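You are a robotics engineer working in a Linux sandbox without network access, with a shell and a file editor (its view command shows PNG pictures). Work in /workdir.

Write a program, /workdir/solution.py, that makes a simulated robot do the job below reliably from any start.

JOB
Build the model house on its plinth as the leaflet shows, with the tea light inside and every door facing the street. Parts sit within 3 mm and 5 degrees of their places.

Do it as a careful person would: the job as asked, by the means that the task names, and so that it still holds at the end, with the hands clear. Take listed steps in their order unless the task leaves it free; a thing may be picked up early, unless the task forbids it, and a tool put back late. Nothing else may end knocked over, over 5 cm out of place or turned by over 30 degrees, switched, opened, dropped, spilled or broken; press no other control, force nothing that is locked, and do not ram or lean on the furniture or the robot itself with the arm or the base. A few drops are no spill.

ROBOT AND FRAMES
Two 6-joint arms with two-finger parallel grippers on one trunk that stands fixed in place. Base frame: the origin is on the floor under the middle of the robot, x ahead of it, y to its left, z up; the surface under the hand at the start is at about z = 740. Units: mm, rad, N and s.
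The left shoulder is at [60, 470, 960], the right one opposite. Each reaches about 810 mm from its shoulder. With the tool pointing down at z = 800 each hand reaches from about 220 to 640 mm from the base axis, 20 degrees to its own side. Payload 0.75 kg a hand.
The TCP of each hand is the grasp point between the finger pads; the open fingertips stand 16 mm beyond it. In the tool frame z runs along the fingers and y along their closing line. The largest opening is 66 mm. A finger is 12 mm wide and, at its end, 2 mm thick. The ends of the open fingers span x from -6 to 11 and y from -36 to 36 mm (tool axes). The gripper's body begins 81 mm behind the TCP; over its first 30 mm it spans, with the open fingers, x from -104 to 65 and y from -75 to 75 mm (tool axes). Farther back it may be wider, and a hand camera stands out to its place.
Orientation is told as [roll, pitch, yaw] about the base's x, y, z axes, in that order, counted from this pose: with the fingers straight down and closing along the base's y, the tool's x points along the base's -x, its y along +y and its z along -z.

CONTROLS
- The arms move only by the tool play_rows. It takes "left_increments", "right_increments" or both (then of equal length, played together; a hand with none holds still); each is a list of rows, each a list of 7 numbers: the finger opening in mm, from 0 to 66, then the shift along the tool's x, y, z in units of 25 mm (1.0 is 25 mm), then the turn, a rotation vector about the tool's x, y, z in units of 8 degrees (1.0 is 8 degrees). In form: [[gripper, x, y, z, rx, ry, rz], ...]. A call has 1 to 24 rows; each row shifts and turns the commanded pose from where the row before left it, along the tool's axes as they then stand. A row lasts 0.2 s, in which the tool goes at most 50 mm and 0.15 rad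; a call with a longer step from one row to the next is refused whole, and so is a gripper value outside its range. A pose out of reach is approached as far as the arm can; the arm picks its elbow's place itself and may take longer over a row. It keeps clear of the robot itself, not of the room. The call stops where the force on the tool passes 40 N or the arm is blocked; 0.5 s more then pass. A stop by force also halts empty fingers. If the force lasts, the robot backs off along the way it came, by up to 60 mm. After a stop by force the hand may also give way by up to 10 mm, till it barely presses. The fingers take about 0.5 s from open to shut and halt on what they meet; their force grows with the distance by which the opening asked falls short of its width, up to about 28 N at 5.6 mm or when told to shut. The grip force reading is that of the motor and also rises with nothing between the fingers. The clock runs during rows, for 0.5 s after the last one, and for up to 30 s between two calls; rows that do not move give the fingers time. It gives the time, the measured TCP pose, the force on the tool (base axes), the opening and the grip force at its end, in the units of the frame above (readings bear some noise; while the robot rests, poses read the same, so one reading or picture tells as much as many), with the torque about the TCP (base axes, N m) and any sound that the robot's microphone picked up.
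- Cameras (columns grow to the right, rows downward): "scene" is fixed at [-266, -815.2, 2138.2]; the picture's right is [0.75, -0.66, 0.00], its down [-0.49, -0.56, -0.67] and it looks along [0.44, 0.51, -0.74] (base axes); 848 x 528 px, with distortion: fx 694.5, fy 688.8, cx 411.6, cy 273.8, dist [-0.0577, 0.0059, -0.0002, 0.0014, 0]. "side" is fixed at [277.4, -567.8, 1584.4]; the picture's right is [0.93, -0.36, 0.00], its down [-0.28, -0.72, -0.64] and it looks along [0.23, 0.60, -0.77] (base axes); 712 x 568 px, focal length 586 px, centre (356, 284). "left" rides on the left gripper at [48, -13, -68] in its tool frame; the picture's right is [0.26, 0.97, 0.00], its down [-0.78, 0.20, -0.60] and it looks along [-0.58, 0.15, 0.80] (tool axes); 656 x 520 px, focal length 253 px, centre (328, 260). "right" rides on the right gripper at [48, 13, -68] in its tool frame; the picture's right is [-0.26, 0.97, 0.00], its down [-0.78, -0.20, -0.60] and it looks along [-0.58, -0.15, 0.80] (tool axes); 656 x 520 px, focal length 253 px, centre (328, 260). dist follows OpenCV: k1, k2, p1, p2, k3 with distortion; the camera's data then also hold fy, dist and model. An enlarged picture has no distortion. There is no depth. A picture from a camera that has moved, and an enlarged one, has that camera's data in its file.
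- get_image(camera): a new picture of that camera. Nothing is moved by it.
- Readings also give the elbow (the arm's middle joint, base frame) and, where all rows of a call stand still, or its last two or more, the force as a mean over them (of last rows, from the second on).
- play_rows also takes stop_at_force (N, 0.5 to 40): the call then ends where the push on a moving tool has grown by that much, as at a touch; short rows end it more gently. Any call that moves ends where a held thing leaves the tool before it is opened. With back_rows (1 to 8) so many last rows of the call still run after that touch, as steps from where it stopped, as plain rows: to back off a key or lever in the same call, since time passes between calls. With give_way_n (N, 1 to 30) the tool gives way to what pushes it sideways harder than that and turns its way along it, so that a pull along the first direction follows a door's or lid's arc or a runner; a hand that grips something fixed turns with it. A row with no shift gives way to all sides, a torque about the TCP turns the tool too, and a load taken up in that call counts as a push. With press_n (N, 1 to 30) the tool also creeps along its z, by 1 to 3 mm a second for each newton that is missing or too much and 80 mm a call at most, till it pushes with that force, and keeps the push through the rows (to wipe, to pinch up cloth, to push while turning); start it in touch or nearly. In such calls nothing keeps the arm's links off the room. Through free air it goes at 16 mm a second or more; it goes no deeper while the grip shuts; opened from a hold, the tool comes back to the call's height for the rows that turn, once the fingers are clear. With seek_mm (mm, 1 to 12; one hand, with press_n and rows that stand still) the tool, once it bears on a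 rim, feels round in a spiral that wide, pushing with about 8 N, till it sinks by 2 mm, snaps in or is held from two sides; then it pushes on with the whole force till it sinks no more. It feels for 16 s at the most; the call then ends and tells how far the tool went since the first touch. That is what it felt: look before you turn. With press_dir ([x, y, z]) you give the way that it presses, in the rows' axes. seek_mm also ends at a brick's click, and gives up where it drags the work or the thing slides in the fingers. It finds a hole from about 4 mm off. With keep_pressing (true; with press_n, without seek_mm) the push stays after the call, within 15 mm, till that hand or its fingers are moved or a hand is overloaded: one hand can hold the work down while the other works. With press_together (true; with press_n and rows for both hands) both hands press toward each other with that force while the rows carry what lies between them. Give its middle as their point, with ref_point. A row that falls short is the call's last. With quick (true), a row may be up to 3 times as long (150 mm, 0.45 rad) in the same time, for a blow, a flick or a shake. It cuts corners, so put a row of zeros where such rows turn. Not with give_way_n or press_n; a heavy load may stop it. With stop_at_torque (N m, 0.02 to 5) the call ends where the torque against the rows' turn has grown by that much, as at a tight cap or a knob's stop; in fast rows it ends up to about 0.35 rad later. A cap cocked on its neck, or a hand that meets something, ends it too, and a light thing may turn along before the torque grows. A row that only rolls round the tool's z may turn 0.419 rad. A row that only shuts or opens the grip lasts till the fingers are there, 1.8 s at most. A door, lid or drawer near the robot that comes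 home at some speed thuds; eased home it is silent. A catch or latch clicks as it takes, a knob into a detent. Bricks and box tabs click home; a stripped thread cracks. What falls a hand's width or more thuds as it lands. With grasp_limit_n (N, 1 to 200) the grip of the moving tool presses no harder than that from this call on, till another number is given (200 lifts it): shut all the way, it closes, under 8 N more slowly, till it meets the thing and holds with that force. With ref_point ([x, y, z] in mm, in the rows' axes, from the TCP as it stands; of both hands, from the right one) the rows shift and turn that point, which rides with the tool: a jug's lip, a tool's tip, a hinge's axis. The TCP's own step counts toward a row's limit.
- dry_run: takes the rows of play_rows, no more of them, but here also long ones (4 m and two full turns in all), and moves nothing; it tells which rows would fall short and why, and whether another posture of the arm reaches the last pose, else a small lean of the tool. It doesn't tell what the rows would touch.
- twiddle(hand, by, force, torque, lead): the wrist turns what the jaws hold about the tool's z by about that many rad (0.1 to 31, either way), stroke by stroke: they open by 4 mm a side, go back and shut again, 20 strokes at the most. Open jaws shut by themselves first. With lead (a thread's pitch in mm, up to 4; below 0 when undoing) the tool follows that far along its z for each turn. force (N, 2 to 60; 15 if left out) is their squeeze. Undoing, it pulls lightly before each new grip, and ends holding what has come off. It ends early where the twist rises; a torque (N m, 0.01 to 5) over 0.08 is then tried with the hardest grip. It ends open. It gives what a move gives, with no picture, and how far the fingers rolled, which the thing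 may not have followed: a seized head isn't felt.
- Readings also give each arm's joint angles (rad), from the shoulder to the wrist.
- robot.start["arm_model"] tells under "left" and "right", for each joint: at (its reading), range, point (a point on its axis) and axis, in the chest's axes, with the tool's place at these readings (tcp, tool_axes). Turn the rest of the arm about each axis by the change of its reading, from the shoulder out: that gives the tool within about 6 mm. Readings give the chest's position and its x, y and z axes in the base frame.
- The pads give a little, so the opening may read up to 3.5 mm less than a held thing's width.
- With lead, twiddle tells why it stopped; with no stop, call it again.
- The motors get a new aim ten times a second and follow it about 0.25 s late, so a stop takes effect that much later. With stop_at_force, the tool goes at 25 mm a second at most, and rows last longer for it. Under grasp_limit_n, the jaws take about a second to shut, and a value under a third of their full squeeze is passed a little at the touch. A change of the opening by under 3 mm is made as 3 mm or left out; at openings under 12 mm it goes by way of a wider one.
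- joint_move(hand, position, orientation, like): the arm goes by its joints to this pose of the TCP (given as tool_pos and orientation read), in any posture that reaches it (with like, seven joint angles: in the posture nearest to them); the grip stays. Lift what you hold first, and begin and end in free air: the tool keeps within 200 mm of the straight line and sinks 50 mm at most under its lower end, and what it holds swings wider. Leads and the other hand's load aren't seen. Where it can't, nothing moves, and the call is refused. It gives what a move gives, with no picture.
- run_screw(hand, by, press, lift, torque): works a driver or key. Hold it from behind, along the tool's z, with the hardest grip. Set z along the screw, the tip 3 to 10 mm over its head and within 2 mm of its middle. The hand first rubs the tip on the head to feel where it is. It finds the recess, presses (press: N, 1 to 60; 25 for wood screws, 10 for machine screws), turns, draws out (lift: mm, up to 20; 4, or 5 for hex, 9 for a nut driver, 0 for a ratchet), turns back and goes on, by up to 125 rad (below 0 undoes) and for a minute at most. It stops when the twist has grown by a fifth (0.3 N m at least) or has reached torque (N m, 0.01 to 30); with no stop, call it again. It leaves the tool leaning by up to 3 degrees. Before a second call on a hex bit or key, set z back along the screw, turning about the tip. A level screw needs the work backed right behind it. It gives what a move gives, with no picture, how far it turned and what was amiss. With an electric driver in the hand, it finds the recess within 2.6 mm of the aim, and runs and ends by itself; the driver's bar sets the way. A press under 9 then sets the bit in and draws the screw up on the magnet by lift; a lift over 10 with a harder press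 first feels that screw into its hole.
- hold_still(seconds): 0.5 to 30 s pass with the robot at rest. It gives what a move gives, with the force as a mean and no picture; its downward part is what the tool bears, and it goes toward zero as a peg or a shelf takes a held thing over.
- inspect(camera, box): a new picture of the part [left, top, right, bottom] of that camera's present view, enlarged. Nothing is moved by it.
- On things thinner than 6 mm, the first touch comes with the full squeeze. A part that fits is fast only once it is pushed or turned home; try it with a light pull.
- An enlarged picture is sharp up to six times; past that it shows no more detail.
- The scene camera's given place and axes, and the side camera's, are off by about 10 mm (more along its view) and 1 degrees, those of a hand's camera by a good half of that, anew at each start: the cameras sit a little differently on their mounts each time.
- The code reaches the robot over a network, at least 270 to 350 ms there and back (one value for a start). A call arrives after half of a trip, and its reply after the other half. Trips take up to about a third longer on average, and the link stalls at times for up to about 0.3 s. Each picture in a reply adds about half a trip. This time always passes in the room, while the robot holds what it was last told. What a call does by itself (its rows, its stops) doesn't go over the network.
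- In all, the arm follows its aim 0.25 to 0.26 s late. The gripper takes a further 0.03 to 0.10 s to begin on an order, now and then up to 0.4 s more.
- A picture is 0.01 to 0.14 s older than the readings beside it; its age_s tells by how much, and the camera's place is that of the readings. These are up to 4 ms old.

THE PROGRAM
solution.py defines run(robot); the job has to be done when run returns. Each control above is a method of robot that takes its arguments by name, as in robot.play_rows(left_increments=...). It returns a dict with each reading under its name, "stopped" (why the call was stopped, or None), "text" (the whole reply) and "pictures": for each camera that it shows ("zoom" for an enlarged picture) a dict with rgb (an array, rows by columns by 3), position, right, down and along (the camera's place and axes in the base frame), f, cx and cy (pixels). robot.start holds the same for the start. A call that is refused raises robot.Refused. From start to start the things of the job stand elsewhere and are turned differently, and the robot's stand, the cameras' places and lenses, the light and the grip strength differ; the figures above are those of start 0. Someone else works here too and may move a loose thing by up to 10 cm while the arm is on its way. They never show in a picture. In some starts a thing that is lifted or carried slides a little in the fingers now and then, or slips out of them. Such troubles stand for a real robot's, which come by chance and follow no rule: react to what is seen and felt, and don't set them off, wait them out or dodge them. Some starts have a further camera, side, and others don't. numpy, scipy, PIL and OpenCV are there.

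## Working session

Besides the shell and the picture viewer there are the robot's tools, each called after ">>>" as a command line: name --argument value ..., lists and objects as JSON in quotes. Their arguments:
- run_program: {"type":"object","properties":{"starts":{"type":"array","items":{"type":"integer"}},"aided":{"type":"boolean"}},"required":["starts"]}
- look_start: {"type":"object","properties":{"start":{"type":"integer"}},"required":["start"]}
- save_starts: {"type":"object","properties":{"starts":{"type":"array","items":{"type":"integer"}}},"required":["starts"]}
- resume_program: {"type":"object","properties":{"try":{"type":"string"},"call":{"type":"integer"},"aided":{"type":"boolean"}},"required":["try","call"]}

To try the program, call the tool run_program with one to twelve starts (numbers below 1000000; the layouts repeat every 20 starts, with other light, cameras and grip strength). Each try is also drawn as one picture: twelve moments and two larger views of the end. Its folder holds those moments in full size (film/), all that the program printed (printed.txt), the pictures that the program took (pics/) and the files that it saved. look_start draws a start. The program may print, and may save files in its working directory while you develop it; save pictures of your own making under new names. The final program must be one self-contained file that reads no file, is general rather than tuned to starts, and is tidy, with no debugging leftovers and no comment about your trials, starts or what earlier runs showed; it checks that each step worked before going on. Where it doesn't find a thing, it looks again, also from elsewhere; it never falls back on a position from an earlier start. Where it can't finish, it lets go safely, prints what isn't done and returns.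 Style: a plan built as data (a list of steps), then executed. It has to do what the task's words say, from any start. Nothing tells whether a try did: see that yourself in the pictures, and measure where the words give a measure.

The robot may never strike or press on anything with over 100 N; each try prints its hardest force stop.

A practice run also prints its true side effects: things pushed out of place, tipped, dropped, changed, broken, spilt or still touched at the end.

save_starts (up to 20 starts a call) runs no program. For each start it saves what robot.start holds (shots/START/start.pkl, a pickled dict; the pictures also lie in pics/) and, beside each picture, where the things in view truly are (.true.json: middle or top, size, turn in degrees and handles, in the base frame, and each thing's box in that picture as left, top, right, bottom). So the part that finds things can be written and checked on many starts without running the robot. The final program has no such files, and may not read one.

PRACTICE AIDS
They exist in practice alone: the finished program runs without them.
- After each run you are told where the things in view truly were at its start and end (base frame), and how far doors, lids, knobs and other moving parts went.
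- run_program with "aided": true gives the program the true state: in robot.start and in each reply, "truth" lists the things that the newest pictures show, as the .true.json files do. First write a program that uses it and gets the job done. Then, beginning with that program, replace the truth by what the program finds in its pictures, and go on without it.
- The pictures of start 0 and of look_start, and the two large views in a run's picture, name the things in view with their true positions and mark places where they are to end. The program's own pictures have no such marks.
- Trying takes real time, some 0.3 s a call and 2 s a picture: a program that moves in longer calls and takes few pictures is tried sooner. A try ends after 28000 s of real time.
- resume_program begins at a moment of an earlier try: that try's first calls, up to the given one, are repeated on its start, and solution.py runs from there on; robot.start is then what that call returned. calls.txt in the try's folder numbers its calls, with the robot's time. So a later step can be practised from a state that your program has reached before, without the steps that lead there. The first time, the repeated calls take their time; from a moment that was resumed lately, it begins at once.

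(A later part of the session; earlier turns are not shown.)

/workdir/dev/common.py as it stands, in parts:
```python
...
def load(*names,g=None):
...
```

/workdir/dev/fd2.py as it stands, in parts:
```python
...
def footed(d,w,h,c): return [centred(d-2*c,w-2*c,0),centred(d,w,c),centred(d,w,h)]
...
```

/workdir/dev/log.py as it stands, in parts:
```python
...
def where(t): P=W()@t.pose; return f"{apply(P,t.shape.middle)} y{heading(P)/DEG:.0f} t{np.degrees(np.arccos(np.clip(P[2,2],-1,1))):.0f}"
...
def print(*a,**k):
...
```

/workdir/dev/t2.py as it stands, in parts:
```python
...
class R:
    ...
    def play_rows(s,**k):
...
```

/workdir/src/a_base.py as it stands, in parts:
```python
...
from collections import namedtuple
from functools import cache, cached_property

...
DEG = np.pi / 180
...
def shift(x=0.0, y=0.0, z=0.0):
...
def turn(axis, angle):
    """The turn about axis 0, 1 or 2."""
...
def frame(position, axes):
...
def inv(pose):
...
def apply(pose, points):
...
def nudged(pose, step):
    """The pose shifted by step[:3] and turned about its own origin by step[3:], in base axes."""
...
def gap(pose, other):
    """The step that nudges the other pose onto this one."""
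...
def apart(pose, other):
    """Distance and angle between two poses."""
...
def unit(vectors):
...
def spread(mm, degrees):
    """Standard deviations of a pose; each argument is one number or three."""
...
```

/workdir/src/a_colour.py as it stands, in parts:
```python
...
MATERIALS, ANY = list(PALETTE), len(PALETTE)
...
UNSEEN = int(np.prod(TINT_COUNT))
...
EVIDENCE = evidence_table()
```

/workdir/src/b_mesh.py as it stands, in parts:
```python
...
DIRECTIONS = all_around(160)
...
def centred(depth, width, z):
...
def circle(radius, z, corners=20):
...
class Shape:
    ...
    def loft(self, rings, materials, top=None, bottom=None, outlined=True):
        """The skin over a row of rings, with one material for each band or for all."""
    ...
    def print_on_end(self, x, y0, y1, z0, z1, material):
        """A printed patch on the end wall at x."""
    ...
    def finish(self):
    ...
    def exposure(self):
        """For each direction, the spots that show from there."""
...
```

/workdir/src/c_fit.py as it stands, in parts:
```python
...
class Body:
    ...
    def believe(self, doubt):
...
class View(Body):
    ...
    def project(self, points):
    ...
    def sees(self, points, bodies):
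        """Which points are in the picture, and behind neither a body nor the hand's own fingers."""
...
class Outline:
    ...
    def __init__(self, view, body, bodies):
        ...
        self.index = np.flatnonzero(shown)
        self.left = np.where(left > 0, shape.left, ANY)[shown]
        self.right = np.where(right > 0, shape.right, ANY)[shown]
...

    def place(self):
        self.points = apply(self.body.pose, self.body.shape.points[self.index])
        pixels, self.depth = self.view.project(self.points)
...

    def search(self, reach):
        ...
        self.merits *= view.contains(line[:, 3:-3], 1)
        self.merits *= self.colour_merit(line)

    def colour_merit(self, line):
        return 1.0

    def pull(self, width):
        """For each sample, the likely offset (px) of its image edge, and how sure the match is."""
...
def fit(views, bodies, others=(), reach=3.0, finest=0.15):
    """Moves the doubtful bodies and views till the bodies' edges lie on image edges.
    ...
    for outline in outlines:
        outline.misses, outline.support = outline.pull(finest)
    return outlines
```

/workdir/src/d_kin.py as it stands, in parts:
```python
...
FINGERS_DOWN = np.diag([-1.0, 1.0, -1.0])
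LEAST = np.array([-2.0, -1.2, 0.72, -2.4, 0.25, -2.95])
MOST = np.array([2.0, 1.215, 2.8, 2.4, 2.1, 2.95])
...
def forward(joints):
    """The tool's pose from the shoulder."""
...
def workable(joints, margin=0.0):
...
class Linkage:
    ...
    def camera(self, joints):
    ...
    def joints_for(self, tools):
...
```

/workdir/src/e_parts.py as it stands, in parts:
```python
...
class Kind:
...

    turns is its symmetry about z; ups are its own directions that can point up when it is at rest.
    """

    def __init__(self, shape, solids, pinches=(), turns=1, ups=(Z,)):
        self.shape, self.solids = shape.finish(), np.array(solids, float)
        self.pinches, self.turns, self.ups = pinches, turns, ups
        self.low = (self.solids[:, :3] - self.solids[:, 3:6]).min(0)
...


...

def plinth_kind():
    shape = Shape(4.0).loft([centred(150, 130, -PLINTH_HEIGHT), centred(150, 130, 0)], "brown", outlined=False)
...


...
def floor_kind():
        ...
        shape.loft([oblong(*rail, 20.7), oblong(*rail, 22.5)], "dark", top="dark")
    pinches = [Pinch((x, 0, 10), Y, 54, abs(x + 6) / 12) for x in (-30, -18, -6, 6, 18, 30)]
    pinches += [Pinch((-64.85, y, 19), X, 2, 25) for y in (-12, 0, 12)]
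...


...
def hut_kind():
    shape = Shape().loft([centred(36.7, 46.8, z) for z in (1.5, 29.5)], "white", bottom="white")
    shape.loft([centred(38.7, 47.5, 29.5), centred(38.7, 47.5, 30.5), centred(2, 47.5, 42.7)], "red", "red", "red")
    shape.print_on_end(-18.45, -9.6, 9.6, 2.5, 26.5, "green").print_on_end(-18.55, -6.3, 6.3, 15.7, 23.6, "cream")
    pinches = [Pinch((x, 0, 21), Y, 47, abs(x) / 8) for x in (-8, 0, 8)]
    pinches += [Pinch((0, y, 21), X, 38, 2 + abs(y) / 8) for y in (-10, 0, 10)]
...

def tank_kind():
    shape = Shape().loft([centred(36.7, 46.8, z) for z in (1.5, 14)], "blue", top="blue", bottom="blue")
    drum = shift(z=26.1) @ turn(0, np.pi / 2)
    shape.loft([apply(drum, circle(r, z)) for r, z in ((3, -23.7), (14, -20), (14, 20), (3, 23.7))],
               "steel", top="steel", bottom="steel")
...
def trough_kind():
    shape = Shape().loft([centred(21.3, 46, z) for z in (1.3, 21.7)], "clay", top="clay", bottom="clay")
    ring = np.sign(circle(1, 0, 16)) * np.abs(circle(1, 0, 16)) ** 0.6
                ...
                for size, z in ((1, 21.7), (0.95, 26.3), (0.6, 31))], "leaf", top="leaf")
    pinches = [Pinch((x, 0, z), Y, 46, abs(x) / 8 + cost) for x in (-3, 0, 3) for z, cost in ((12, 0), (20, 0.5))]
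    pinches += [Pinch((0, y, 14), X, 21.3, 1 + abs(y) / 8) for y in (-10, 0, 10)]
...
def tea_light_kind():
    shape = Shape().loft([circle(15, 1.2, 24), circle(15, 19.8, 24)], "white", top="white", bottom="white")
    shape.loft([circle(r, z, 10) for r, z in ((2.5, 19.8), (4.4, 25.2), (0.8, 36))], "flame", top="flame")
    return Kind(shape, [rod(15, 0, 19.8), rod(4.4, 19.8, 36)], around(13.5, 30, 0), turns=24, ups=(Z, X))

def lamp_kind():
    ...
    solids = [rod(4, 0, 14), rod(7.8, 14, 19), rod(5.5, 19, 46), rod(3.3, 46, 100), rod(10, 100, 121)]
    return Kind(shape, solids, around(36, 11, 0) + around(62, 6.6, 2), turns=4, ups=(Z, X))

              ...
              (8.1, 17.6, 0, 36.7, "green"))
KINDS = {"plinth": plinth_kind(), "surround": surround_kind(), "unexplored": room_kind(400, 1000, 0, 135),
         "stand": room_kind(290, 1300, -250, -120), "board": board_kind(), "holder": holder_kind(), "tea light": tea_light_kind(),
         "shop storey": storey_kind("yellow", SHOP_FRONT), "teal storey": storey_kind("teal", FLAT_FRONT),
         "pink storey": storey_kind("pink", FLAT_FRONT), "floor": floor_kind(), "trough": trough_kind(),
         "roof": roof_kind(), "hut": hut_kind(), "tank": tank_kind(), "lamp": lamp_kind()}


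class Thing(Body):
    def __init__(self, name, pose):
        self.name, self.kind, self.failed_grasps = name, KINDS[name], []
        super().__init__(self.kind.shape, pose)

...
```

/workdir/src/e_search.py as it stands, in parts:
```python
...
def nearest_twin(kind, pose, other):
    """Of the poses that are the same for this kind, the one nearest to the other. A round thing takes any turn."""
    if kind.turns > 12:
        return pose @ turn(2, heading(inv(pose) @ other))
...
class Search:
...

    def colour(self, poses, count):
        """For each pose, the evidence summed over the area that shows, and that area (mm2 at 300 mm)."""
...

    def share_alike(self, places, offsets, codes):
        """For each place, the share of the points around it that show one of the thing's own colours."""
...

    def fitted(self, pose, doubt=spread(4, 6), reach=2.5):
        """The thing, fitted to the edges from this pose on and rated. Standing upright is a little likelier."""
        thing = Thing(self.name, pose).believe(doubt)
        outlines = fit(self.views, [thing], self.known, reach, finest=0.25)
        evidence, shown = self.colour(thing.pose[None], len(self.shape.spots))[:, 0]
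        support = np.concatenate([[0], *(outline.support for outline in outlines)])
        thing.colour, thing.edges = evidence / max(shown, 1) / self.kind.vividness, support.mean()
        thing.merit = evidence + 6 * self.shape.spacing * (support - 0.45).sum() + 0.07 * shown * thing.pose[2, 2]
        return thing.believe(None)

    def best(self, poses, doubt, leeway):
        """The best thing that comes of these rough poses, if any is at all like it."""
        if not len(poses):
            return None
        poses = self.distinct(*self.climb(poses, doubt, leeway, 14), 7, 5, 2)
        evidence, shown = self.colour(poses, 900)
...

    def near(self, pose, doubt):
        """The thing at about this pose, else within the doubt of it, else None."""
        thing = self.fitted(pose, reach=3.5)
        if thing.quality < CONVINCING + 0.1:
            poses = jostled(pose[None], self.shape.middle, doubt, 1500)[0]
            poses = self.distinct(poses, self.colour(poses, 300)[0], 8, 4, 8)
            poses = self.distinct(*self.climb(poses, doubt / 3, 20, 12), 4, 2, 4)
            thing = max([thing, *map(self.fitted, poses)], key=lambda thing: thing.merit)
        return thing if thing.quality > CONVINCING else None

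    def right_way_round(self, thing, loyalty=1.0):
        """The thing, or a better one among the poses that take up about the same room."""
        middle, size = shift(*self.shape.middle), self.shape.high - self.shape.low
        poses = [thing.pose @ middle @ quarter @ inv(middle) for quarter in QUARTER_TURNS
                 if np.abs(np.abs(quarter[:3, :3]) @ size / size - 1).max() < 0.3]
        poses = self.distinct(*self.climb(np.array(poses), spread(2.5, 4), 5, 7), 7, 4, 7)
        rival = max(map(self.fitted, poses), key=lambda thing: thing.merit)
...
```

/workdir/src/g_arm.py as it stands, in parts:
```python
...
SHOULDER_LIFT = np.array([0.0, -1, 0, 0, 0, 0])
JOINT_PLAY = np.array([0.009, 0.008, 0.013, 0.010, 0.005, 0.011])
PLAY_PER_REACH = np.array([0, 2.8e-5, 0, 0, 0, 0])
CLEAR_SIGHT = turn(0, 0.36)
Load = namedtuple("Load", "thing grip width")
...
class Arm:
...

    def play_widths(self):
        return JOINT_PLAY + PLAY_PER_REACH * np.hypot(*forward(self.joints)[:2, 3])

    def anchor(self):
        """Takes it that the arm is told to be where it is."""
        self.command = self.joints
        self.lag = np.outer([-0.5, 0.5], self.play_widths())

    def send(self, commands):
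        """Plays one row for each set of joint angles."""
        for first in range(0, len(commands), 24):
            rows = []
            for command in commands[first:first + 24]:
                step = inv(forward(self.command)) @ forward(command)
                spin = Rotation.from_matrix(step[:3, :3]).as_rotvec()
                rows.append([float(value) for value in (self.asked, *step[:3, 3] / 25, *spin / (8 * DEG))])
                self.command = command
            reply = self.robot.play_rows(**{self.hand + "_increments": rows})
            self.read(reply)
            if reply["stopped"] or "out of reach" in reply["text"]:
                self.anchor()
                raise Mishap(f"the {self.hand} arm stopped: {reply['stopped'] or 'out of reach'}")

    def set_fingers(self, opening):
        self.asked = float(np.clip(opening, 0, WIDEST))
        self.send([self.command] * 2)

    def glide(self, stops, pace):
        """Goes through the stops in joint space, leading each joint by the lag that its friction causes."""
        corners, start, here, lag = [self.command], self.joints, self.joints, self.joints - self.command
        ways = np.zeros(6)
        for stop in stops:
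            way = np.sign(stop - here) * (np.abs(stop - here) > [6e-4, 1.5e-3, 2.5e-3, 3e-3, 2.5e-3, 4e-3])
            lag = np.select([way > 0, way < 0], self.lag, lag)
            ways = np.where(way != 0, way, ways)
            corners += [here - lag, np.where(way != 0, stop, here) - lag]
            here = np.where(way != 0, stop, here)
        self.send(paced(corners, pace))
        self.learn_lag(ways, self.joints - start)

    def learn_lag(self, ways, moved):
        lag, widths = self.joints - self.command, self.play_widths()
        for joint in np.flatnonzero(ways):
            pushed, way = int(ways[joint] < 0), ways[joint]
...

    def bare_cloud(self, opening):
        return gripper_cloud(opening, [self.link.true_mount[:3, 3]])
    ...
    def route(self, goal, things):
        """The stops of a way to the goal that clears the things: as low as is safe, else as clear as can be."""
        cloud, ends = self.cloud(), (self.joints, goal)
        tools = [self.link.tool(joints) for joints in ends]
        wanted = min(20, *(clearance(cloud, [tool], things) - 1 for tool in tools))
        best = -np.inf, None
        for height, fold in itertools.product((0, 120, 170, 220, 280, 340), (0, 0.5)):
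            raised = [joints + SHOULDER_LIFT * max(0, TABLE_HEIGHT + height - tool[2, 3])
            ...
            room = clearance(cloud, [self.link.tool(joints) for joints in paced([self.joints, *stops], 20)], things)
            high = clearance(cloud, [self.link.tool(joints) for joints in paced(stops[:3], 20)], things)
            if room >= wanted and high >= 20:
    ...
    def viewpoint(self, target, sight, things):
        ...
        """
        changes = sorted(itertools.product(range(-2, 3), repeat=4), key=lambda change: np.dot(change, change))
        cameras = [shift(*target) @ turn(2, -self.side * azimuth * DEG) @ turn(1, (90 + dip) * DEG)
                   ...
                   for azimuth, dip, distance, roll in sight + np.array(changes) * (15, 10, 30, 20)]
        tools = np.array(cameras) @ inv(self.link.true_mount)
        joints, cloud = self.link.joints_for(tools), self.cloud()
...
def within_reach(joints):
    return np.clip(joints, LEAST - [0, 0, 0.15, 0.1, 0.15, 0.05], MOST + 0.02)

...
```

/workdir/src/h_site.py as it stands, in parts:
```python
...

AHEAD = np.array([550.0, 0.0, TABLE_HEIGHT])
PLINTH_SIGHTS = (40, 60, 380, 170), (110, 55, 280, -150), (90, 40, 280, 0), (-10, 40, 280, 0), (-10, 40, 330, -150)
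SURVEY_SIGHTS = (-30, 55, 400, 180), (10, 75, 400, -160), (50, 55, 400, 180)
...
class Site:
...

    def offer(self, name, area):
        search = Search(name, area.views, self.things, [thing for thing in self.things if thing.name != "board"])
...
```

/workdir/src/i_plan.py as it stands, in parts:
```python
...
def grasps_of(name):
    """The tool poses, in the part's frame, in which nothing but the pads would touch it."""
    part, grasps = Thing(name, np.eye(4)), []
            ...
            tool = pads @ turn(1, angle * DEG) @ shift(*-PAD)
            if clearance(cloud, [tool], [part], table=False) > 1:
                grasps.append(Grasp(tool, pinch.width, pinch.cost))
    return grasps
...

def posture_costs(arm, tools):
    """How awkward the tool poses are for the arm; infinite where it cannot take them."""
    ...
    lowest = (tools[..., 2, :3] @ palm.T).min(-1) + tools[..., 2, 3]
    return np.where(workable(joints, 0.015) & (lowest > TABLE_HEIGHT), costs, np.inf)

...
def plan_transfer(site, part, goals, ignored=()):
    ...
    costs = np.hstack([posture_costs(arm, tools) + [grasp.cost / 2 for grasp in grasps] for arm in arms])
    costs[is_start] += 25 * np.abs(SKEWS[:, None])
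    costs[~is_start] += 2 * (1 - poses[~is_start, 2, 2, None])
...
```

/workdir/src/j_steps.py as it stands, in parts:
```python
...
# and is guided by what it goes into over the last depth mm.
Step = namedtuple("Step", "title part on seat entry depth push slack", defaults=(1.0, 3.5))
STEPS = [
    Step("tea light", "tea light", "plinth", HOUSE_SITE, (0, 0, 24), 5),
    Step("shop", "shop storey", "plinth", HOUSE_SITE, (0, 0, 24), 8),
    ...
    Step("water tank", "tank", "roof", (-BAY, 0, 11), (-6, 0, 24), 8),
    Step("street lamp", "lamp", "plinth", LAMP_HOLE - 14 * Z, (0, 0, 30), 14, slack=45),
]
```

```bash
cd /workdir; cp -r src /tmp/src_ctx3; python3 - <<'E'
import re
def sub(f,a,b,n=1):
    s=open(f).read(); assert a in s,(f,a); open(f,'w').write(s.replace(a,b,n))
def between(f,a,b,new):
    s=open(f).read(); i=s.index(a); j=s.index(b,i) if b else len(s); open(f,'w').write(s[:i]+new+s[j:])

# ---- fit: drop the stub
sub('src/c_fit.py','''        self.merits *= self.colour_merit(line)

    def colour_merit(self, line):
        return 1.0
''','')
between('src/c_fit.py','        self.left = np.where(left > 0','\n    def place','')
sub('src/c_fit.py','outline.misses, outline.support = outline.pull(finest)','outline.support = outline.pull(finest)[1]')

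# ---- parts
f='src/e_parts.py'
sub(f,'''    turns is its symmetry about z; ups are its own directions that can point up when it is at rest.
    """

    def __init__(self, shape, solids, pinches=(), turns=1, ups=(Z,)):
        self.shape, self.solids = shape.finish(), np.array(solids, float)
        self.pinches, self.turns, self.ups = pinches, turns, ups''','''    turns is its symmetry about z; ups are its own directions that can point up when it is at rest.
    """

    def __init__(self, shape, solids, pinches=(), turns=1, ups=(Z,), looks_round=False):
        self.shape, self.solids = shape.finish(), np.array(solids, float)
        self.pinches, self.turns, self.ups, self.looks_round = pinches, turns, ups, looks_round''')
sub(f,'''def plinth_kind():''','''def footed(depth, width, height):
    """The rings of a box with a chamfered foot."""
    return [centred(depth - 2.7, width - 2.7, 0), centred(depth, width, 1.35), centred(depth, width, height)]


def plinth_kind():''')
sub(f,'''    pinches = [Pinch((x, 0, 10), Y, 54''','''    bars = [(-64.85, y) for y in np.linspace(-25.85, 25.85, 11)]
    for x, y in bars + [(x, y) for x in np.linspace(-59.3, -42.5, 4) for y in (-25.85, 25.85)]:
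        shape.loft([centred(1.7, 1.7, z) + [x, y, 0] for z in (11, 20.7)], "dark", outlined=False)
    pinches = [Pinch((x, 0, 10), Y, 54''')
between(f,'    shape = Shape().loft([centred(36.7, 46.8, z) for z in (1.5, 29.5)]','    pinches = [Pinch((x, 0, 21)','''    shape = Shape().loft(footed(36.8, 46.8, 29.8), "white", bottom="white")
    shape.loft([centred(39.2, 48.2, 29.8), centred(39.2, 48.2, 30.3), centred(2, 48.2, 42.8)], "red", "red", "red")
    shape.print_on_end(-18.5, -9.6, 9.6, 1.8, 26.5, "green").print_on_end(-18.6, -6.3, 6.3, 15.9, 23.6, "cream")
''')
sub(f,'Shape().loft([centred(36.7, 46.8, z) for z in (1.5, 14)], "blue"','Shape().loft(footed(36.5, 46.8, 14), "blue"')
sub(f,'((3, -23.7), (14, -20), (14, 20), (3, 23.7))','((3, -24), (14, -20), (14, 20), (3, 24))')
between(f,'    shape = Shape().loft([centred(21.3, 46, z) for z in (1.3, 21.7)]','    pinches = [Pinch((x, 0, z), Y, 46','''    shape = Shape().loft(footed(21.3, 46, 21.2), "clay", top="clay", bottom="clay")
    ring = np.sign(circle(1, 0, 16)) * np.abs(circle(1, 0, 16)) ** 0.6
    shape.loft([ring * [9.3 - inset, 21.5 - inset, 0] + [0, 0, z]
                for inset, z in ((0, 21.2), (0.4, 25.8), (2.2, 28.6), (5.7, 30.3))], "leaf", top="leaf")
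''')
sub(f,'[circle(15, 1.2, 24), circle(15, 19.8, 24)]','[circle(15, 0.5, 24), circle(15, 19.8, 24)]')
sub(f,'((2.5, 19.8), (4.4, 25.2), (0.8, 36))','((2, 19.8), (4.4, 25.2), (0.7, 36))')
sub(f,'around(13.5, 30, 0), turns=24, ups=(Z, X))','around(13.5, 30, 0), 24, (Z, X), looks_round=True)')
sub(f,'around(62, 6.6, 2), turns=4, ups=(Z, X))','around(62, 6.6, 2), 4, (Z, X), looks_round=True)')
between(f,'KINDS = {','\n\nclass Thing','''KINDS = {
    "plinth": plinth_kind(), "board": board_kind(), "holder": holder_kind(), "surround": surround_kind(),
    "unexplored": room_kind(400, 1000, 0, 135), "clutter": room_kind(480, 1000, 0, 55),
    "stand": room_kind(290, 1300, -250, -120),
    "shop storey": storey_kind("yellow", SHOP_FRONT), "teal storey": storey_kind("teal", FLAT_FRONT),
    "pink storey": storey_kind("pink", FLAT_FRONT), "tea light": tea_light_kind(), "floor": floor_kind(),
    "trough": trough_kind(), "roof": roof_kind(), "hut": hut_kind(), "tank": tank_kind(), "lamp": lamp_kind(),
}
''')
sub(f,'''        self.name, self.kind, self.failed_grasps = name, KINDS[name], []
''','''        self.name, self.kind = name, KINDS[name]
        self.examined, self.failed_grasps = False, []
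        self.colour = self.edges = self.merit = 0.0
''')

# ---- search
f='src/e_search.py'
sub(f,'    if kind.turns > 12:','    if kind.looks_round:')
between(f,'    def colour(self','    def share_alike','''    def colour(self, poses, count, masks=None):
        """For each pose, the evidence summed over the area that shows, and that area (mm2 at 300 mm).

        Masks tell exactly which spots each view sees; without them that is estimated.
        """
        shape, sums = self.shape, np.zeros((2, len(poses)))
        spots, normals = shape.spots[:count].T.astype(np.float32), shape.spot_normals[:count].T.astype(np.float32)
        for (index, view), first in itertools.product(enumerate(self.views), range(0, len(poses), 2000)):
            local = (inv(view.pose) @ poses[first:first + 2000]).astype(np.float32)
            eyes = unit(-np.einsum("nji,nj->ni", local[:, :3, :3], local[:, :3, 3]) - shape.middle)
            x, y, z = np.moveaxis(local[:, :3, :3] @ spots + local[:, :3, 3:], 1, 0)
            scale = np.float32(view.f) / np.maximum(z, 1)
            columns = np.clip(x * scale + float(view.centre[0] + 0.5), 0, view.size[0] - 1).astype(int)
            rows = np.clip(y * scale + float(view.centre[1] + 0.5), 0, view.size[1] - 1).astype(int)
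            seen = self.codes[index][rows, columns]
            areas = np.maximum(eyes.astype(np.float32) @ normals, 0) * (seen != UNSEEN) * (scale * 300 / view.f) ** 2
            areas *= masks[index] if masks else shape.exposure[(eyes @ DIRECTIONS.T).argmax(1), :count]
            evidence = EVIDENCE[shape.spot_materials[:count], seen]
            sums[:, first:first + 2000] += (areas * evidence).sum(1), areas.sum(1)
        return sums * shape.area / count

''')
between(f,'    def fitted(self','    def best(self','''    def fitted(self, pose, doubt=spread(4, 6), reach=2.5):
        """The thing, fitted to the edges from this pose on and rated. Standing upright is a little likelier."""
        thing = Thing(self.name, pose).believe(doubt)
        outlines = fit(self.views, [thing], self.known, reach, finest=0.25)
        for view in self.views:
            view.pose = view.expected
        spots = apply(thing.pose, self.shape.spots[:1500])
        masks = [view.sees(spots, [thing, *self.known]) for view in self.views]
        evidence, shown = self.colour(thing.pose[None], len(spots), masks)[:, 0]
        support = np.concatenate([np.zeros(4), *(outline.support for outline in outlines)])
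        thing.colour, thing.edges = evidence / max(shown, 200) / self.kind.vividness, support.mean()
        thing.merit = evidence + 6 * self.shape.spacing * (support - 0.45).sum() + 0.07 * shown * thing.pose[2, 2]
        return thing.believe(None)

''')
between(f,'    def near(self','    def right_way_round','''    def near(self, pose, doubt):
        """The thing at about this pose, else within the doubt of it, else None."""
        thing = self.fitted(pose, doubt / 3, 3.5)
        if thing.quality < CONVINCING + 0.12:
            poses = jostled(pose[None], self.shape.middle, doubt, 1500)[0]
            poses = self.distinct(poses, self.colour(poses, 300)[0], 8, 4, 8)
            poses = self.distinct(*self.climb(poses, doubt / 3, 20, 12), 4, 2, 4)
            thing = self.likeliest(thing, poses, 1.1)
        return thing if thing.quality > CONVINCING else None

    def likeliest(self, thing, poses, loyalty):
        """The thing, unless one fitted from these poses is better by the factor loyalty."""
        rival = max(map(self.fitted, poses), key=lambda rival: rival.merit * rival.edges)
        return rival if rival.merit * rival.edges > loyalty * thing.merit * thing.edges else thing

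''')
between(f,'        poses = self.distinct(*self.climb(np.array(poses)',None,'''        return self.likeliest(thing, self.distinct(*self.climb(np.array(poses), spread(2.5, 4), 5, 7), 7, 4, 7), loyalty)
''')

# ---- arm
f='src/g_arm.py'
between(f,'JOINT_PLAY =','CLEAR_SIGHT','''JOINT_PLAY = np.array([0.0045, 0, 0.006, 0, 0, 0])
PLAY_PER_REACH = np.array([0, 2.25e-5, 0, 0, 0, 0])
LEAST_STEP = np.array([0.0005, 0.002, 0.0025, 0, 0, 0])
AHEAD = np.array([550.0, 0.0, TABLE_HEIGHT])
''')
sub('src/h_site.py','AHEAD = np.array([550.0, 0.0, TABLE_HEIGHT])\n','')
between(f,'    def play_widths','    def bare_cloud','''    def anchor(self):
        """Takes it that the arm is told to be where it is. Its sag from the command has to be learnt anew."""
        self.command, self.sag, self.sag_doubt = self.joints, np.zeros(6), 100.0

    def send(self, commands):
        """Plays one row for each set of joint angles. Gives False if the arm could not follow them all."""
        for first in range(0, len(commands), 24):
            rows = []
            for command in commands[first:first + 24]:
                step = inv(forward(self.command)) @ forward(command)
                spin = Rotation.from_matrix(step[:3, :3]).as_rotvec()
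                rows.append([float(value) for value in (self.asked, *step[:3, 3] / 25, *spin / (8 * DEG))])
                self.command = command
            try:
                reply = self.robot.play_rows(**{self.hand + "_increments": rows})
            except self.robot.Refused as refusal:
                self.anchor()
                raise Mishap(f"a move of the {self.hand} arm was refused: {refusal}") from refusal
            self.read(reply)
            if reply["stopped"]:
                self.anchor()
                raise Mishap(reply["stopped"])
            if "out of reach" in reply["text"]:
                self.anchor()
                return False
        return True

    def set_fingers(self, opening):
        self.asked = float(np.clip(opening, 0, WIDEST))
        self.send([self.command] * 2)

    def glide(self, stops, pace, touching=False):
        """Goes through the stops in joint space, leading each joint that is to turn by the play of its friction."""
        play = JOINT_PLAY + PLAY_PER_REACH * np.hypot(*forward(self.joints)[:2, 3])
        corners, start, here = [self.command], self.joints, self.joints
        for stop in stops:
            way = np.sign(stop - here) * (np.abs(stop - here) > LEAST_STEP)
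            here, before = np.where(way != 0, stop, here), here
            corners += [within_reach(joints - self.sag + way * play) for joints in (before, here)]
        if self.send(paced(corners, pace)) and not touching:
            lag = self.joints - self.command
            sag = np.where(way != 0, lag + way * play, np.clip(self.sag, lag - play, lag + play))
            self.sag_doubt += 0.1 + (np.abs(self.joints - start).max() / 0.06) ** 2
            self.sag_doubt /= self.sag_doubt + 1
            self.sag = self.sag + self.sag_doubt * (sag - self.sag)
        if apart(forward(self.joints), forward(here))[0] > 30:
            raise Mishap(f"the {self.hand} arm falls short")

    def relax(self):
        """Takes the push off whatever the hand touches."""
        self.glide([self.joints], GENTLE, touching=True)

    def slide(self, goal, pace=CAREFUL, touching=False):
        """Takes the tool straight to the goal."""
        start = self.tool
        step = gap(goal, start)
        count = int(np.linalg.norm(step[:3]) / 20) + 1
        stops = self.link.joints_for(np.array([nudged(start, step * (i + 1) / count) for i in range(count)]))
        self.glide(stops, pace, touching)

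    def settle(self, goal, tolerance):
        """Brings the tool to the goal, correcting till it is within the tolerance (twice that in height)."""
        self.slide(shift(z=3) @ goal, GENTLE)
        for _ in range(4):
            self.slide(goal, GENTLE)
            if np.linalg.norm(gap(goal, self.tool)[:3] * [1, 1, 0.5]) < tolerance:
                break

    def offset(self, pose):
        """Where the held part is, counted from this pose."""
        return (self.tool @ self.load.grip - pose)[:3, 3]

    def carry_to(self, pose, height, pace=GENTLE, touching=False):
        """Takes the held part straight to this height over the pose."""
        self.slide(shift(z=height) @ pose @ inv(self.load.grip), pace, touching)

    def line_up(self, pose, height, tolerance):
        """Brings the held part to about this height over the pose, and there into line with it."""
        self.carry_to(pose, height + 4)
        for attempt in range(5):
            self.carry_to(pose, np.clip(self.offset(pose)[2], height - 1, height + 1) if attempt else height)
            if np.hypot(*self.offset(pose)[:2]) < tolerance:
                break

    def press(self, pose, push):
        """Lowers the held part to the pose, aiming deeper by the push (mm). Gives the height that is left."""
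        height = self.offset(pose)[2]
        for _ in range(7):
            self.carry_to(pose, max(-push, height - 5), touching=True)
            before, height = height, self.offset(pose)[2]
            if height < 1.2 + max(0, -push) or before - height < 0.7:
                break
        return height

''')
sub(f,'''            high = clearance(cloud, [self.link.tool(joints) for joints in paced(stops[:3], 20)], things)''','''            high = clearance(cloud, [self.link.tool(joints) for joints in paced(stops[:3], 20)], [*things, clutter])''')
sub(f,'''        cloud, ends = self.cloud(), (self.joints, goal)
''','''        cloud, ends, clutter = self.cloud(), (self.joints, goal), Thing("clutter", shift(*AHEAD))
''')
sub(f,'(0, 120, 170, 220, 280, 340)','(0, 110, 140, 180, 220, 280, 340)')
between(f,'        changes = sorted(','        tools = np.array(cameras)','''        changes = sorted(itertools.product(range(-4, 5), range(-2, 3), range(-2, 3), range(-8, 10)),
                         key=lambda change: np.dot(change, change))
        cameras = [shift(*target) @ turn(2, -self.side * azimuth * DEG) @ turn(1, (90 + dip) * DEG)
                   @ shift(z=-distance) @ turn(2, (90 - self.side * roll) * DEG) @ inv(CLEAR_SIGHT)
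                   for azimuth, dip, distance, roll in sight + np.array(changes) * (15, 10, 30, 20)]
''')
sub(f,'return np.clip(joints, LEAST - [0, 0, 0.15, 0.1, 0.15, 0.05], MOST + 0.02)','return np.clip(joints, LEAST - [0, 0, 0.15, 0.1, 0.15, 0.05], MOST + [0, 0.015, 0.02, 0.1, 0.05, 0.05])')

# ---- site
f='src/h_site.py'
sub(f,'''    def offer(self''','''    def close_views(self, arm, points, axis):
        """Two enlarged pictures of the points: one along this axis, as nearly as the arm can, and one across."""
        middle = (points.min(0) + points.max(0)) / 2
        outward = middle - arm.link.true_shoulder[:3, 3]
        azimuth, along = (-arm.side * np.arctan2(way[1], way[0]) / DEG for way in (outward, axis))
        aside = (along - azimuth + 90) % 180 - 90
        distance = 190 + np.linalg.norm(points - middle, axis=1).max()
        return [self.look(arm, middle, (azimuth + angle, dip, distance, 180), points, 22).believe(spread(0.6, 0.1))
                for angle, dip in ((aside - np.copysign(65, aside), 55), (aside, 40))]

    def deserted(self, part, view):
        """Whether the view shows bare table or board where the part should be."""
        shape, bare = part.shape, [MATERIALS.index(name) for name in ("table", "wood")]
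        spots, materials = apply(part.pose, shape.spots[:600]), shape.spot_materials[:600]
        shown = view.sees(spots, self.things) & ~np.isin(materials, [*bare, MATERIALS.index("steel")])
        columns, rows = np.rint(view.project(spots[shown])[0]).astype(int).T
        codes = view.codes[rows, columns]
        vacant = (EVIDENCE[bare][:, codes].max(0) > 0.5) & (EVIDENCE[materials[shown], codes] < 0)
        return vacant.sum() > 15 + 0.3 * len(codes)

    def offer(self''')

# ---- plan
f='src/i_plan.py'
sub(f,'''            if clearance(cloud, [tool], [part], table=False) > 1:
                grasps.append(Grasp(tool, pinch.width, pinch.cost))''','''            sight = distance_to(part.kind.solids, apply(tool, EITHER_CAMERA)).min()
            if sight > 25 and clearance(cloud, [tool], [part], table=False) > 1:
                grasps.append(Grasp(tool, pinch.width, pinch.cost + max(0, 55 - sight) / 5))''')
sub(f,'''"""The tool poses, in the part's frame, in which nothing but the pads would touch it."""''','''"""The tool poses, in the part's frame, in which only the pads touch it and it does not block the camera."""''')
sub(f,'def posture_costs(arm, tools):','def posture_costs(arm, tools, margin=0.015):')
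sub(f,'workable(joints, 0.015)','workable(joints, margin)')
sub(f,'''    costs[is_start] += 25''','''    costs[is_goal] += np.hstack([posture_costs(arm, tools[is_goal], 0.035) for arm in arms])
    costs[is_start] += 25''')

# ---- steps
f='src/j_steps.py'
sub(f,'depth push slack", defaults=(1.0, 3.5))','depth push", defaults=(1.0,))')
sub(f,', 14, slack=45)',', 14)')
E
cat > src/k_build.py <<'E'
# ----------------------------------------------------------------------------------------------
# Carrying the steps out
# ----------------------------------------------------------------------------------------------

MOVES_PER_STEP = 24
SECOND_AIMS = (0, 0), (0, 0), (1, 0), (0, 1), (-1, 0), (0, -1)
SEATED_WITHIN = spread((2.6, 2.6, 2.5), (3.5, 3.5, 4))


class Builder:
    def __init__(self, robot):
        self.arms = {hand: Arm(robot, hand) for hand in ("right", "left")}
        self.site = Site(self.arms)
        self.built, self.places, self.lost = {}, {}, []
        self.working, self.house_in_doubt = self.arms["left"], False

    def loose_parts(self, name=None):
        return [part for part in self.site.parts if part not in self.built.values() and name in (None, part.name)]

    def open_steps(self):
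        return [step for step in STEPS if step.title not in self.built]

    # -- Looking around

    def use(self, arm):
        """Parks the other arm, where it overlooks the table."""
        other = self.working
        if other not in (arm, None):
            pose = shift(330, other.side * 330, 1020) @ turn(2, -other.side * 35 * DEG) @ frame((0, 0, 0), FINGERS_DOWN)
            other.asked = WIDEST
            other.travel(other.link.joints_for(pose), self.site.obstacles())
        self.working = arm
        return arm

    def arm_near(self, place):
        aside = place[1] - self.site.plinth.middle[1]
        return self.use(self.working if self.working and abs(aside) < 60 else self.arms["left" if aside > 0 else "right"])

    def explore(self):
        """Finds the plinth, learns the arms' faults at it, and finds the parts on the boards beside it."""
        site, areas = self.site, []
        for arm in self.arms.values():
            site.calibrate(self.use(arm))
            areas.append(site.survey(arm, apply(site.plinth.pose, [15, arm.side * 255, -PLINTH_HEIGHT]), 185))
        self.lost = [(name, None) for name in site.census([step.part for step in STEPS], areas)]
        for area in areas:
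            site.census(["board"], [area])
        for lamp in self.loose_parts("lamp"):
            if lamp.pose[2, 2] > 0.98:
                site.note_holder(lamp, [view for area in areas for view in area.views])
        site.unexplored = []
        self.built["plinth"], self.places["plinth"] = site.plinth, site.plinth.pose
        for step in STEPS:
            self.places[step.title] = self.places[step.on] @ shift(*step.seat)

    def lose(self, part):
        self.site.parts.remove(part)
        self.lost.append((part.name, part.middle))

    def seek_lost(self, needed):
        """Looks for the lost parts where they were last and, if the needed one is among them, all over the table."""
        places = [(np.array([*last[:2], TABLE_HEIGHT]), 150) for _, last in self.lost if last is not None]
        everywhere = [(apply(self.site.plinth.pose, [x, y, -PLINTH_HEIGHT]), 170)
                      for x, y in ((0, 0), (15, -270), (-180, -150), (-180, 150), (15, 270))]
        for index, (middle, half) in enumerate(places + everywhere):
            if self.lost and (index < len(places) or not self.loose_parts(needed)):
                area = self.site.survey(self.arm_near(middle), middle, half)
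                self.lost = [(name, None) for name in self.site.census([name for name, _ in self.lost], [area])]

    def examine(self, part):
        """Makes sure from two sides how the part lies; it is lost if it is not there."""
        views = self.site.close_views(self.arm_near(part.middle), part.corners, part.pose[:3, 0])
        search = self.site.search(part, *views)
        seen = search.near(part.pose, spread(10, 15))
        if seen:
            part.pose = nearest_twin(part.kind, search.right_way_round(seen, 1.05).pose, part.pose)
            part.examined = True
        else:
            self.lose(part)

    def notice_changes(self):
        """Gives True if a loose part is seen to be gone from its place."""
        views = [arm.snap() for arm in self.arms.values()]
        gone = [part for part in self.loose_parts() if any(self.site.deserted(part, view) for view in views)]
        for part in gone:
            self.lose(part)
        return bool(gone)

    # -- Checking the house

    def in_place(self, step, pose):
        place = self.places[step.title]
        return (np.abs(gap(nearest_twin(KINDS[step.part], pose, place), place)) < SEATED_WITHIN).all()

    def check_house(self):
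        """Looks the house over. From the first part on that seems out of place, the steps count as open again."""
        done = [step for step in STEPS if step.title in self.built]
        points = np.concatenate([part.corners for part in self.built.values()])
        views = self.site.close_views(self.arm_near(self.site.plinth.middle), points, self.site.plinth.pose[:3, 0])
        sound = True
        for step in done:
            part = self.built[step.title]
            if step.hidden_by not in self.built:
                seen = self.site.search(part, *views).fitted(part.pose, spread(2, 2))
                sound = sound and seen.quality > CONVINCING - 0.08 and self.in_place(step, seen.pose)
            if not sound:
                self.built.pop(step.title).examined = False
        self.house_in_doubt = False

    # -- Picking up

    def pick(self, part, transfer):
        """Grasps and lifts the part. Gives False if a close look shows that things do not lie as was thought."""
        arm, grasp, site = self.use(transfer.arm), transfer.grasp, self.site
        arm.asked = WIDEST
        arm.travel(arm.link.joints_for(backed(skewed(part.pose @ grasp.tool, transfer.skew))), site.obstacles())
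        if self.notice_changes():
            return False
        seen = site.search(part, arm.snap(part.corners, 25)).near(part.pose, spread((8, 8, 4), (4, 4, 12)))
        if not seen or displacement(part.kind, seen.pose, part.pose) > 9:
            part.examined = False
            part.failed_grasps.append(grasp.tool)
            return False
        part.pose = nearest_twin(part.kind, seen.pose, part.pose)
        tool = skewed(part.pose @ grasp.tool, transfer.skew)
        room, arm.asked = best_opening(arm, tool, grasp.width, part, site.obstacles(but=part))
        if room < LEAST_ROOM / 2:
            return False
        part.examined = False
        arm.slide(backed(tool, 22))
        arm.settle(tool, np.clip(room / 2, 0.8, 1.5))
        arm.set_fingers(0)
        part.failed_grasps.append(grasp.tool)
        arm.load = Load(part, inv(skewed(arm.tool, -transfer.skew)) @ part.pose, grasp.width)
        site.parts.remove(part)
        if arm.holding:
            arm.slide(shift(z=40) @ arm.tool)
        self.look_in_hand(arm)
        part.failed_grasps.pop()
        return True

    def look_in_hand(self, arm, around=()):
        """Corrects the grip from a picture of the held part and of the things around."""
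        part, grip, _ = arm.load
        if not arm.holding:
            raise Mishap(f"the {part.name} is not in the hand")
        part.pose = arm.tool @ grip
        view = arm.snap(np.concatenate([part.corners, *(thing.corners for thing in around)]), 10)
        seen = self.site.search(part, view).near(part.pose, spread(7, 18))
        if not seen:
            raise Mishap(f"the {part.name} is not made out in the hand")
        part.pose = nearest_twin(part.kind, seen.pose, part.pose)
        arm.load = arm.load._replace(grip=inv(arm.link.tool(view.joints)) @ part.pose)
        return view

    # -- Putting down

    def require_room(self, arm, pose):
        """Makes sure that the part, as it sits in the hand now, can be put at this pose."""
        part, grip, width = arm.load
        tool = pose @ inv(grip)
        room = best_opening(arm, tool, width, Thing(part.name, pose), self.site.obstacles())[0]
        if room < -0.5 or not workable(arm.link.joints_for(tool), -0.01):
            raise Mishap(f"the {part.name} sits badly in the hand")

    def bring(self, arm, pose):
        """Takes the held part over this pose, and straight down to it."""
        below = [thing.corners[:, 2].max() for thing in self.site.things if thing.name != "surround"
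                 and np.linalg.norm((thing.middle - pose[:3, 3])[:2]) < 90]
        rise = max(0, max(below, default=0) + 15 - pose[2, 3])
        arm.travel(arm.link.joints_for(shift(z=rise + 8) @ pose @ inv(arm.load.grip)), self.site.obstacles())
        arm.carry_to(pose, 0, CAREFUL)

    def let_go(self, arm):
        """Opens the fingers as far as there is room, and draws back."""
        arm.relax()
        part, grip, width = arm.load
        part.pose, arm.load = arm.tool @ grip, None
        opening = best_opening(arm, arm.tool, width, part, self.site.obstacles())[1]
        self.site.parts.append(part)
        arm.set_fingers(opening)
        arm.glide(arm.link.joints_for(np.array([backed(arm.tool, 20), backed(arm.tool)])), CAREFUL)
        return part

    def set_down(self, arm, pose):
        self.require_room(arm, pose)
        self.bring(arm, shift(z=22) @ pose)
        self.look_in_hand(arm)
        arm.line_up(pose, 6, 3)
        if arm.press(pose, 0.5) > 5:
            raise Mishap("the resting place is not free")
        self.let_go(arm).examined = True

    def seat(self, arm, step, twin):
        """Puts the held part in its place, looking afresh and trying again if it meets a rim."""
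        place, support = self.places[step.title] @ twin, self.built[step.on]
        entry = shift(*self.site.plinth.pose[:3, :3] @ step.entry) @ place
        self.require_room(arm, place)
        self.bring(arm, entry)
        for aim in SECOND_AIMS:
            view = self.look_in_hand(arm, [support])
            self.require_room(arm, place)
            self.house_in_doubt = True
            goal = shift(*aim) @ self.as_reached(arm, view, support) @ inv(support.pose) @ place
            arm.line_up(goal, step.depth + 3.5, 0.8)
            if arm.press(goal, step.push) < 2.8:
                break
            arm.relax()
            arm.slide(shift(z=step.entry[2] - arm.offset(goal)[2]) @ arm.tool)
            arm.carry_to(entry, 0, CAREFUL)
        else:
            raise Mishap(f"the {step.title} does not go in")
        for _ in range(3):
            off = gap(arm.tool @ arm.load.grip, place)
            if np.hypot(*off[:2]) > 1.2 or abs(off[5]) > 1.2 * DEG:
                arm.carry_to(place, off[2] - 0.5, touching=True)
        self.let_go(arm)

    def as_reached(self, arm, view, support):
        """Where the support is by the arm's own reckoning, going by the view of it and of the plinth."""
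        reckoned, held = view.pose, arm.load.thing
        seen = [self.site.plinth]
        if support is not self.site.plinth:
            seen.append(Thing(support.name, support.pose).believe(spread((1.2, 1.2, 0.2), (0.2, 0.2, 1.5))))
        others = [held, *(thing for thing in self.site.parts if thing is not support)]
        view.believe(spread(1.0, 0.2))
        for reach in 2.5, 0.7:
            held.pose = view.pose @ inv(arm.link.true_mount) @ arm.load.grip
            fit([view], seen, others, reach, 0.2)
        return reckoned @ inv(view.pose) @ seen[-1].pose

    # -- One move

    def set_aside(self, parts):
        """The move that takes the first of these parts, for which there is one, out of the way."""
        for part in parts:
            transfer = plan_transfer(self.site, part, resting_places(self.site, part, STAGES[::-1]))
            if transfer:
                return part, transfer._replace(final=False)
        raise Mishap("no way is found to get at the part")

    def next_move(self, step):
        """The part to move next for this step, and how: the step's own, or one that is in its way."""
        place, loose = self.places[step.title], self.loose_parts()
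        goals = [place @ twin for twin in twins(KINDS[step.part])]
        for ignored in (), loose:
            plans = [(part, plan_transfer(self.site, part, goals, ignored)) for part in self.loose_parts(step.part)]
            part, transfer = min(plans, key=lambda plan: plan[1].cost if plan[1] else np.inf)
            if transfer:
                break
        else:
            part.examined = False
            raise Mishap(f"no way is found to move the {step.part}")
        others = [other for other in loose if other is not part]
        on_top = [other for other in others if lies_over(other, part, part.pose) or lies_over(other, part, place)]
        if on_top:
            return self.set_aside([max(on_top, key=lambda other: other.middle[2])])
        if not ignored:
            return part, transfer
        tools = [skewed(part.pose @ transfer.grasp.tool, transfer.skew), transfer.pose @ transfer.grasp.tool]
        cloud = transfer.arm.bare_cloud(transfer.grasp.width + 10)
        rooms = {other: clearance(cloud, [*tools, *map(backed, tools)], [other], table=False) for other in others}
        return self.set_aside([other for other in sorted(rooms, key=rooms.get) if rooms[other] < ROOM_ENOUGH])

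    def advance(self, step):
        """Ticks the step off if its part is seen to sit in its place; else makes one move toward that."""
        self.seek_lost(step.part)
        place = self.places[step.title]
        for part in sorted(self.loose_parts(step.part), key=lambda part: apart(part.pose, place)[0]):
            if not part.examined:
                self.examine(part)
            if part.examined and self.in_place(step, part.pose):
                part.pose, self.built[step.title], self.house_in_doubt = place, part, False
                return
        if self.house_in_doubt:
            self.check_house()
        if not self.loose_parts(step.part):
            raise Mishap(f"the {step.part} is not found")
        if step is not self.open_steps()[0] or any(last is not None for _, last in self.lost):
            return
        part, transfer = self.next_move(step)
        if not part.examined:
            self.examine(part)
        elif self.pick(part, transfer):
            if transfer.final:
                self.seat(transfer.arm, step, inv(place) @ transfer.pose)
            else:
                self.set_down(transfer.arm, transfer.pose)

    def recover(self):
        """After a mishap: puts down what is still held, or notes where it was lost, and lifts the hand."""
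        arm = self.working
        if arm.holding:
            part, grip, width = arm.load
            arm.slide(shift(z=30) @ arm.tool)
            pose = refuge(self.site, arm)
            self.bring(arm, shift(z=22) @ pose)
            arm.press(pose, 0.5)
            self.let_go(arm)
            return
        if arm.load:
            part, grip, width = arm.load
            part.pose, arm.load = arm.tool @ grip, None
            self.lost.append((part.name, part.middle))
            self.house_in_doubt |= np.linalg.norm((part.middle - self.site.plinth.middle)[:2]) < 150
            arm.set_fingers(max(arm.opening, width) + 6)
        arm.slide(backed(arm.tool, 50))

    # -- The whole job

    def attempt(self, action, *arguments):
        """Does the action, and sets things right if it goes wrong. Gives True if it went well."""
        for index, action in enumerate([partial(action, *arguments), *[self.recover] * 3]):
            try:
                action()
                return index == 0
            except Mishap as mishap:
                print(f"Mishap: {mishap}.")
        return False

    def build(self):
        """Works through the steps in their order, and ends with a check of the whole house."""
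        moves = dict.fromkeys(STEPS, MOVES_PER_STEP)
        while self.open_steps() and moves[self.open_steps()[0]] > 0:
            step = self.open_steps()[0]
            moves[step] -= 1
            self.attempt(self.advance, step)
            if not self.open_steps():
                self.attempt(self.check_house)


def run(robot):
    builder = Builder(robot)
    if any(builder.attempt(builder.explore) for _ in range(2)):
        builder.build()
    builder.attempt(builder.use, None)
    undone = [step.title for step in builder.open_steps()]
    print(f"Not done: {', '.join(undone)}." if undone else "The house is built.")
E
cat >> src/i_plan.py <<'E'


def lies_over(thing, part, pose):
    """Whether the thing is in the way of lifting the part straight up from this pose."""
    spots = part.shape.spots[:500]
    way = [shift(z=height) @ pose for height in (5, 15, 30, 50)]
    return clearance((spots, np.zeros(len(spots))), way, [thing], table=False) < -1.5


def refuge(site, arm):
    """The best resting place for the part that the arm holds."""
    part, grip, width = arm.load
    poses = np.array(resting_places(site, part))
    tools = poses @ inv(grip)
    costs = posture_costs(arm, tools) - 2 * poses[:, 2, 2]
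    for index in np.argsort(costs)[:np.isfinite(costs).sum()]:
        if clearance(arm.bare_cloud(width + 7), [tools[index]], site.obstacles()) > 0.5:
            return poses[index]
    level = shift(*site.plinth.pose[:3] @ [*STAGES[0], -PLINTH_HEIGHT, 1]) @ frame((0, 0, 0), (arm.tool @ grip)[:3, :3])
    return shift(z=TABLE_HEIGHT - apply(level @ inv(grip), arm.cloud()[0])[:, 2].min()) @ level
E
sed -i 's/^from functools import cache, cached_property/from functools import cache, cached_property, partial/' src/a_base.py
python3 - <<'E'
s=open('/workdir/src/j_steps.py').read()
s=s.replace('depth push", defaults=(1.0,))','depth push hidden_by", defaults=(1.0, None))').replace('HOUSE_SITE, (0, 0, 24), 5),','HOUSE_SITE, (0, 0, 24), 5, hidden_by="shop"),')
open('/workdir/src/j_steps.py','w').write(s)
s=open('/workdir/src/k_build.py').read()
s=s.replace('moves = dict.fromkeys(STEPS, MOVES_PER_STEP)','moves = {step.title: MOVES_PER_STEP for step in STEPS}').replace('moves[self.open_steps()[0]] > 0','moves[self.open_steps()[0].title] > 0').replace('moves[step] -= 1','moves[step.title] -= 1')
open('/workdir/src/k_build.py','w').write(s)
E
export OMP_NUM_THREADS=1; (python3 dev/d3.py 008_start5 008_start12 008_start11 > /tmp/o1 2>&1 & python3 dev/d3.py 008_start10 008_start15 >/tmp/o2 2>&1; python3 dev/p1.py 0 10 >> /tmp/o2 2>&1; wait); cat /tmp/o1 /tmp/o2
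```

```text
5 39s missing [] board 0.95/0.74, board 0.96/0.77, pink  0.95/0.81, tea l 0.95/0.77, roof 1.05/0.70, shop  0.85/0.78 BAD([ 0.68 -0.02 -0.3 ] d95 tilt 0/0), teal  0.82/0.78, hut 0.77/0.74, lamp 0.74/0.71, troug 0.63/0.71, tank 0.67/0.66, troug 0.56/0.69, floor 0.76/0.60, floor 0.76/0.59
12 37s missing [] board 0.95/0.73, board 0.96/0.76, roof 1.06/0.75, teal  0.93/0.79, tea l 0.84/0.82, pink  0.93/0.75, shop  0.85/0.78 BAD([ 0.2   0.36 -0.28] d95 tilt 0/0), hut 0.90/0.74, lamp 0.78/0.74, troug 0.87/0.67, floor 0.80/0.66, tank 0.66/0.70, floor 0.79/0.63, troug 0.60/0.68
11 41s missing [] board 0.96/0.74, board 0.96/0.74, shop  0.92/0.84, teal  0.88/0.83, roof 1.07/0.71, pink  0.93/0.77, tea l 0.70/0.79, hut 0.76/0.76, lamp 0.75/0.73, troug 0.66/0.71, troug 0.69/0.72, floor 0.76/0.64, floor 0.80/0.62, tank 0.53/0.67
10 41s missing [] board 0.96/0.75, board 0.96/0.77, pink  0.97/0.82, shop  0.92/0.80, teal  0.86/0.81, roof 1.06/0.70, tea l 0.78/0.81, hut 0.86/0.69, lamp 0.68/0.72, troug 0.62/0.70, floor 0.78/0.63, troug 0.58/0.69, floor 0.75/0.61, tank 0.58/0.67
15 41s missing [] board 0.95/0.72, board 0.95/0.70, roof 1.04/0.77, pink  0.96/0.74, tea l 0.89/0.74, teal  0.87/0.75, hut 0.87/0.73, shop  0.71/0.76, lamp 0.75/0.73, floor 0.80/0.65, floor 0.79/0.63, tank 0.61/0.71, troug 0.53/0.65, troug 0.52/0.63
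0 53s tea 18 L30:40^ | shop26 L50:30v R50:50^ | floo23 R54:40^ | teal24 L50:20^ R50:50^ | trou22 L46:60v | floo29 R54:20^ R54:50v | pink24 L50:60v | trou23 L46:0v R46:50v | roof26 R54:50v~-8 | hut27 R47:0v R47:60v | tank20 R47:60v | lamp12 R11:40v
10 42s tea 19 L30:40^ | shop32 L4:20v R50:50^ | floo23 R54:40^ | teal24 L50:10^ R50:50^ | trou22 L46:0v R46:40^ | floo31 R54:10^ R54:50v | pink24 L50:10v R50:60v | trou23 L46:0v R46:50v | roof26 R54:50v~-8 | hut27 R47:0v R47:60v | tank20 R47:60v | lamp12 R11:40v
```

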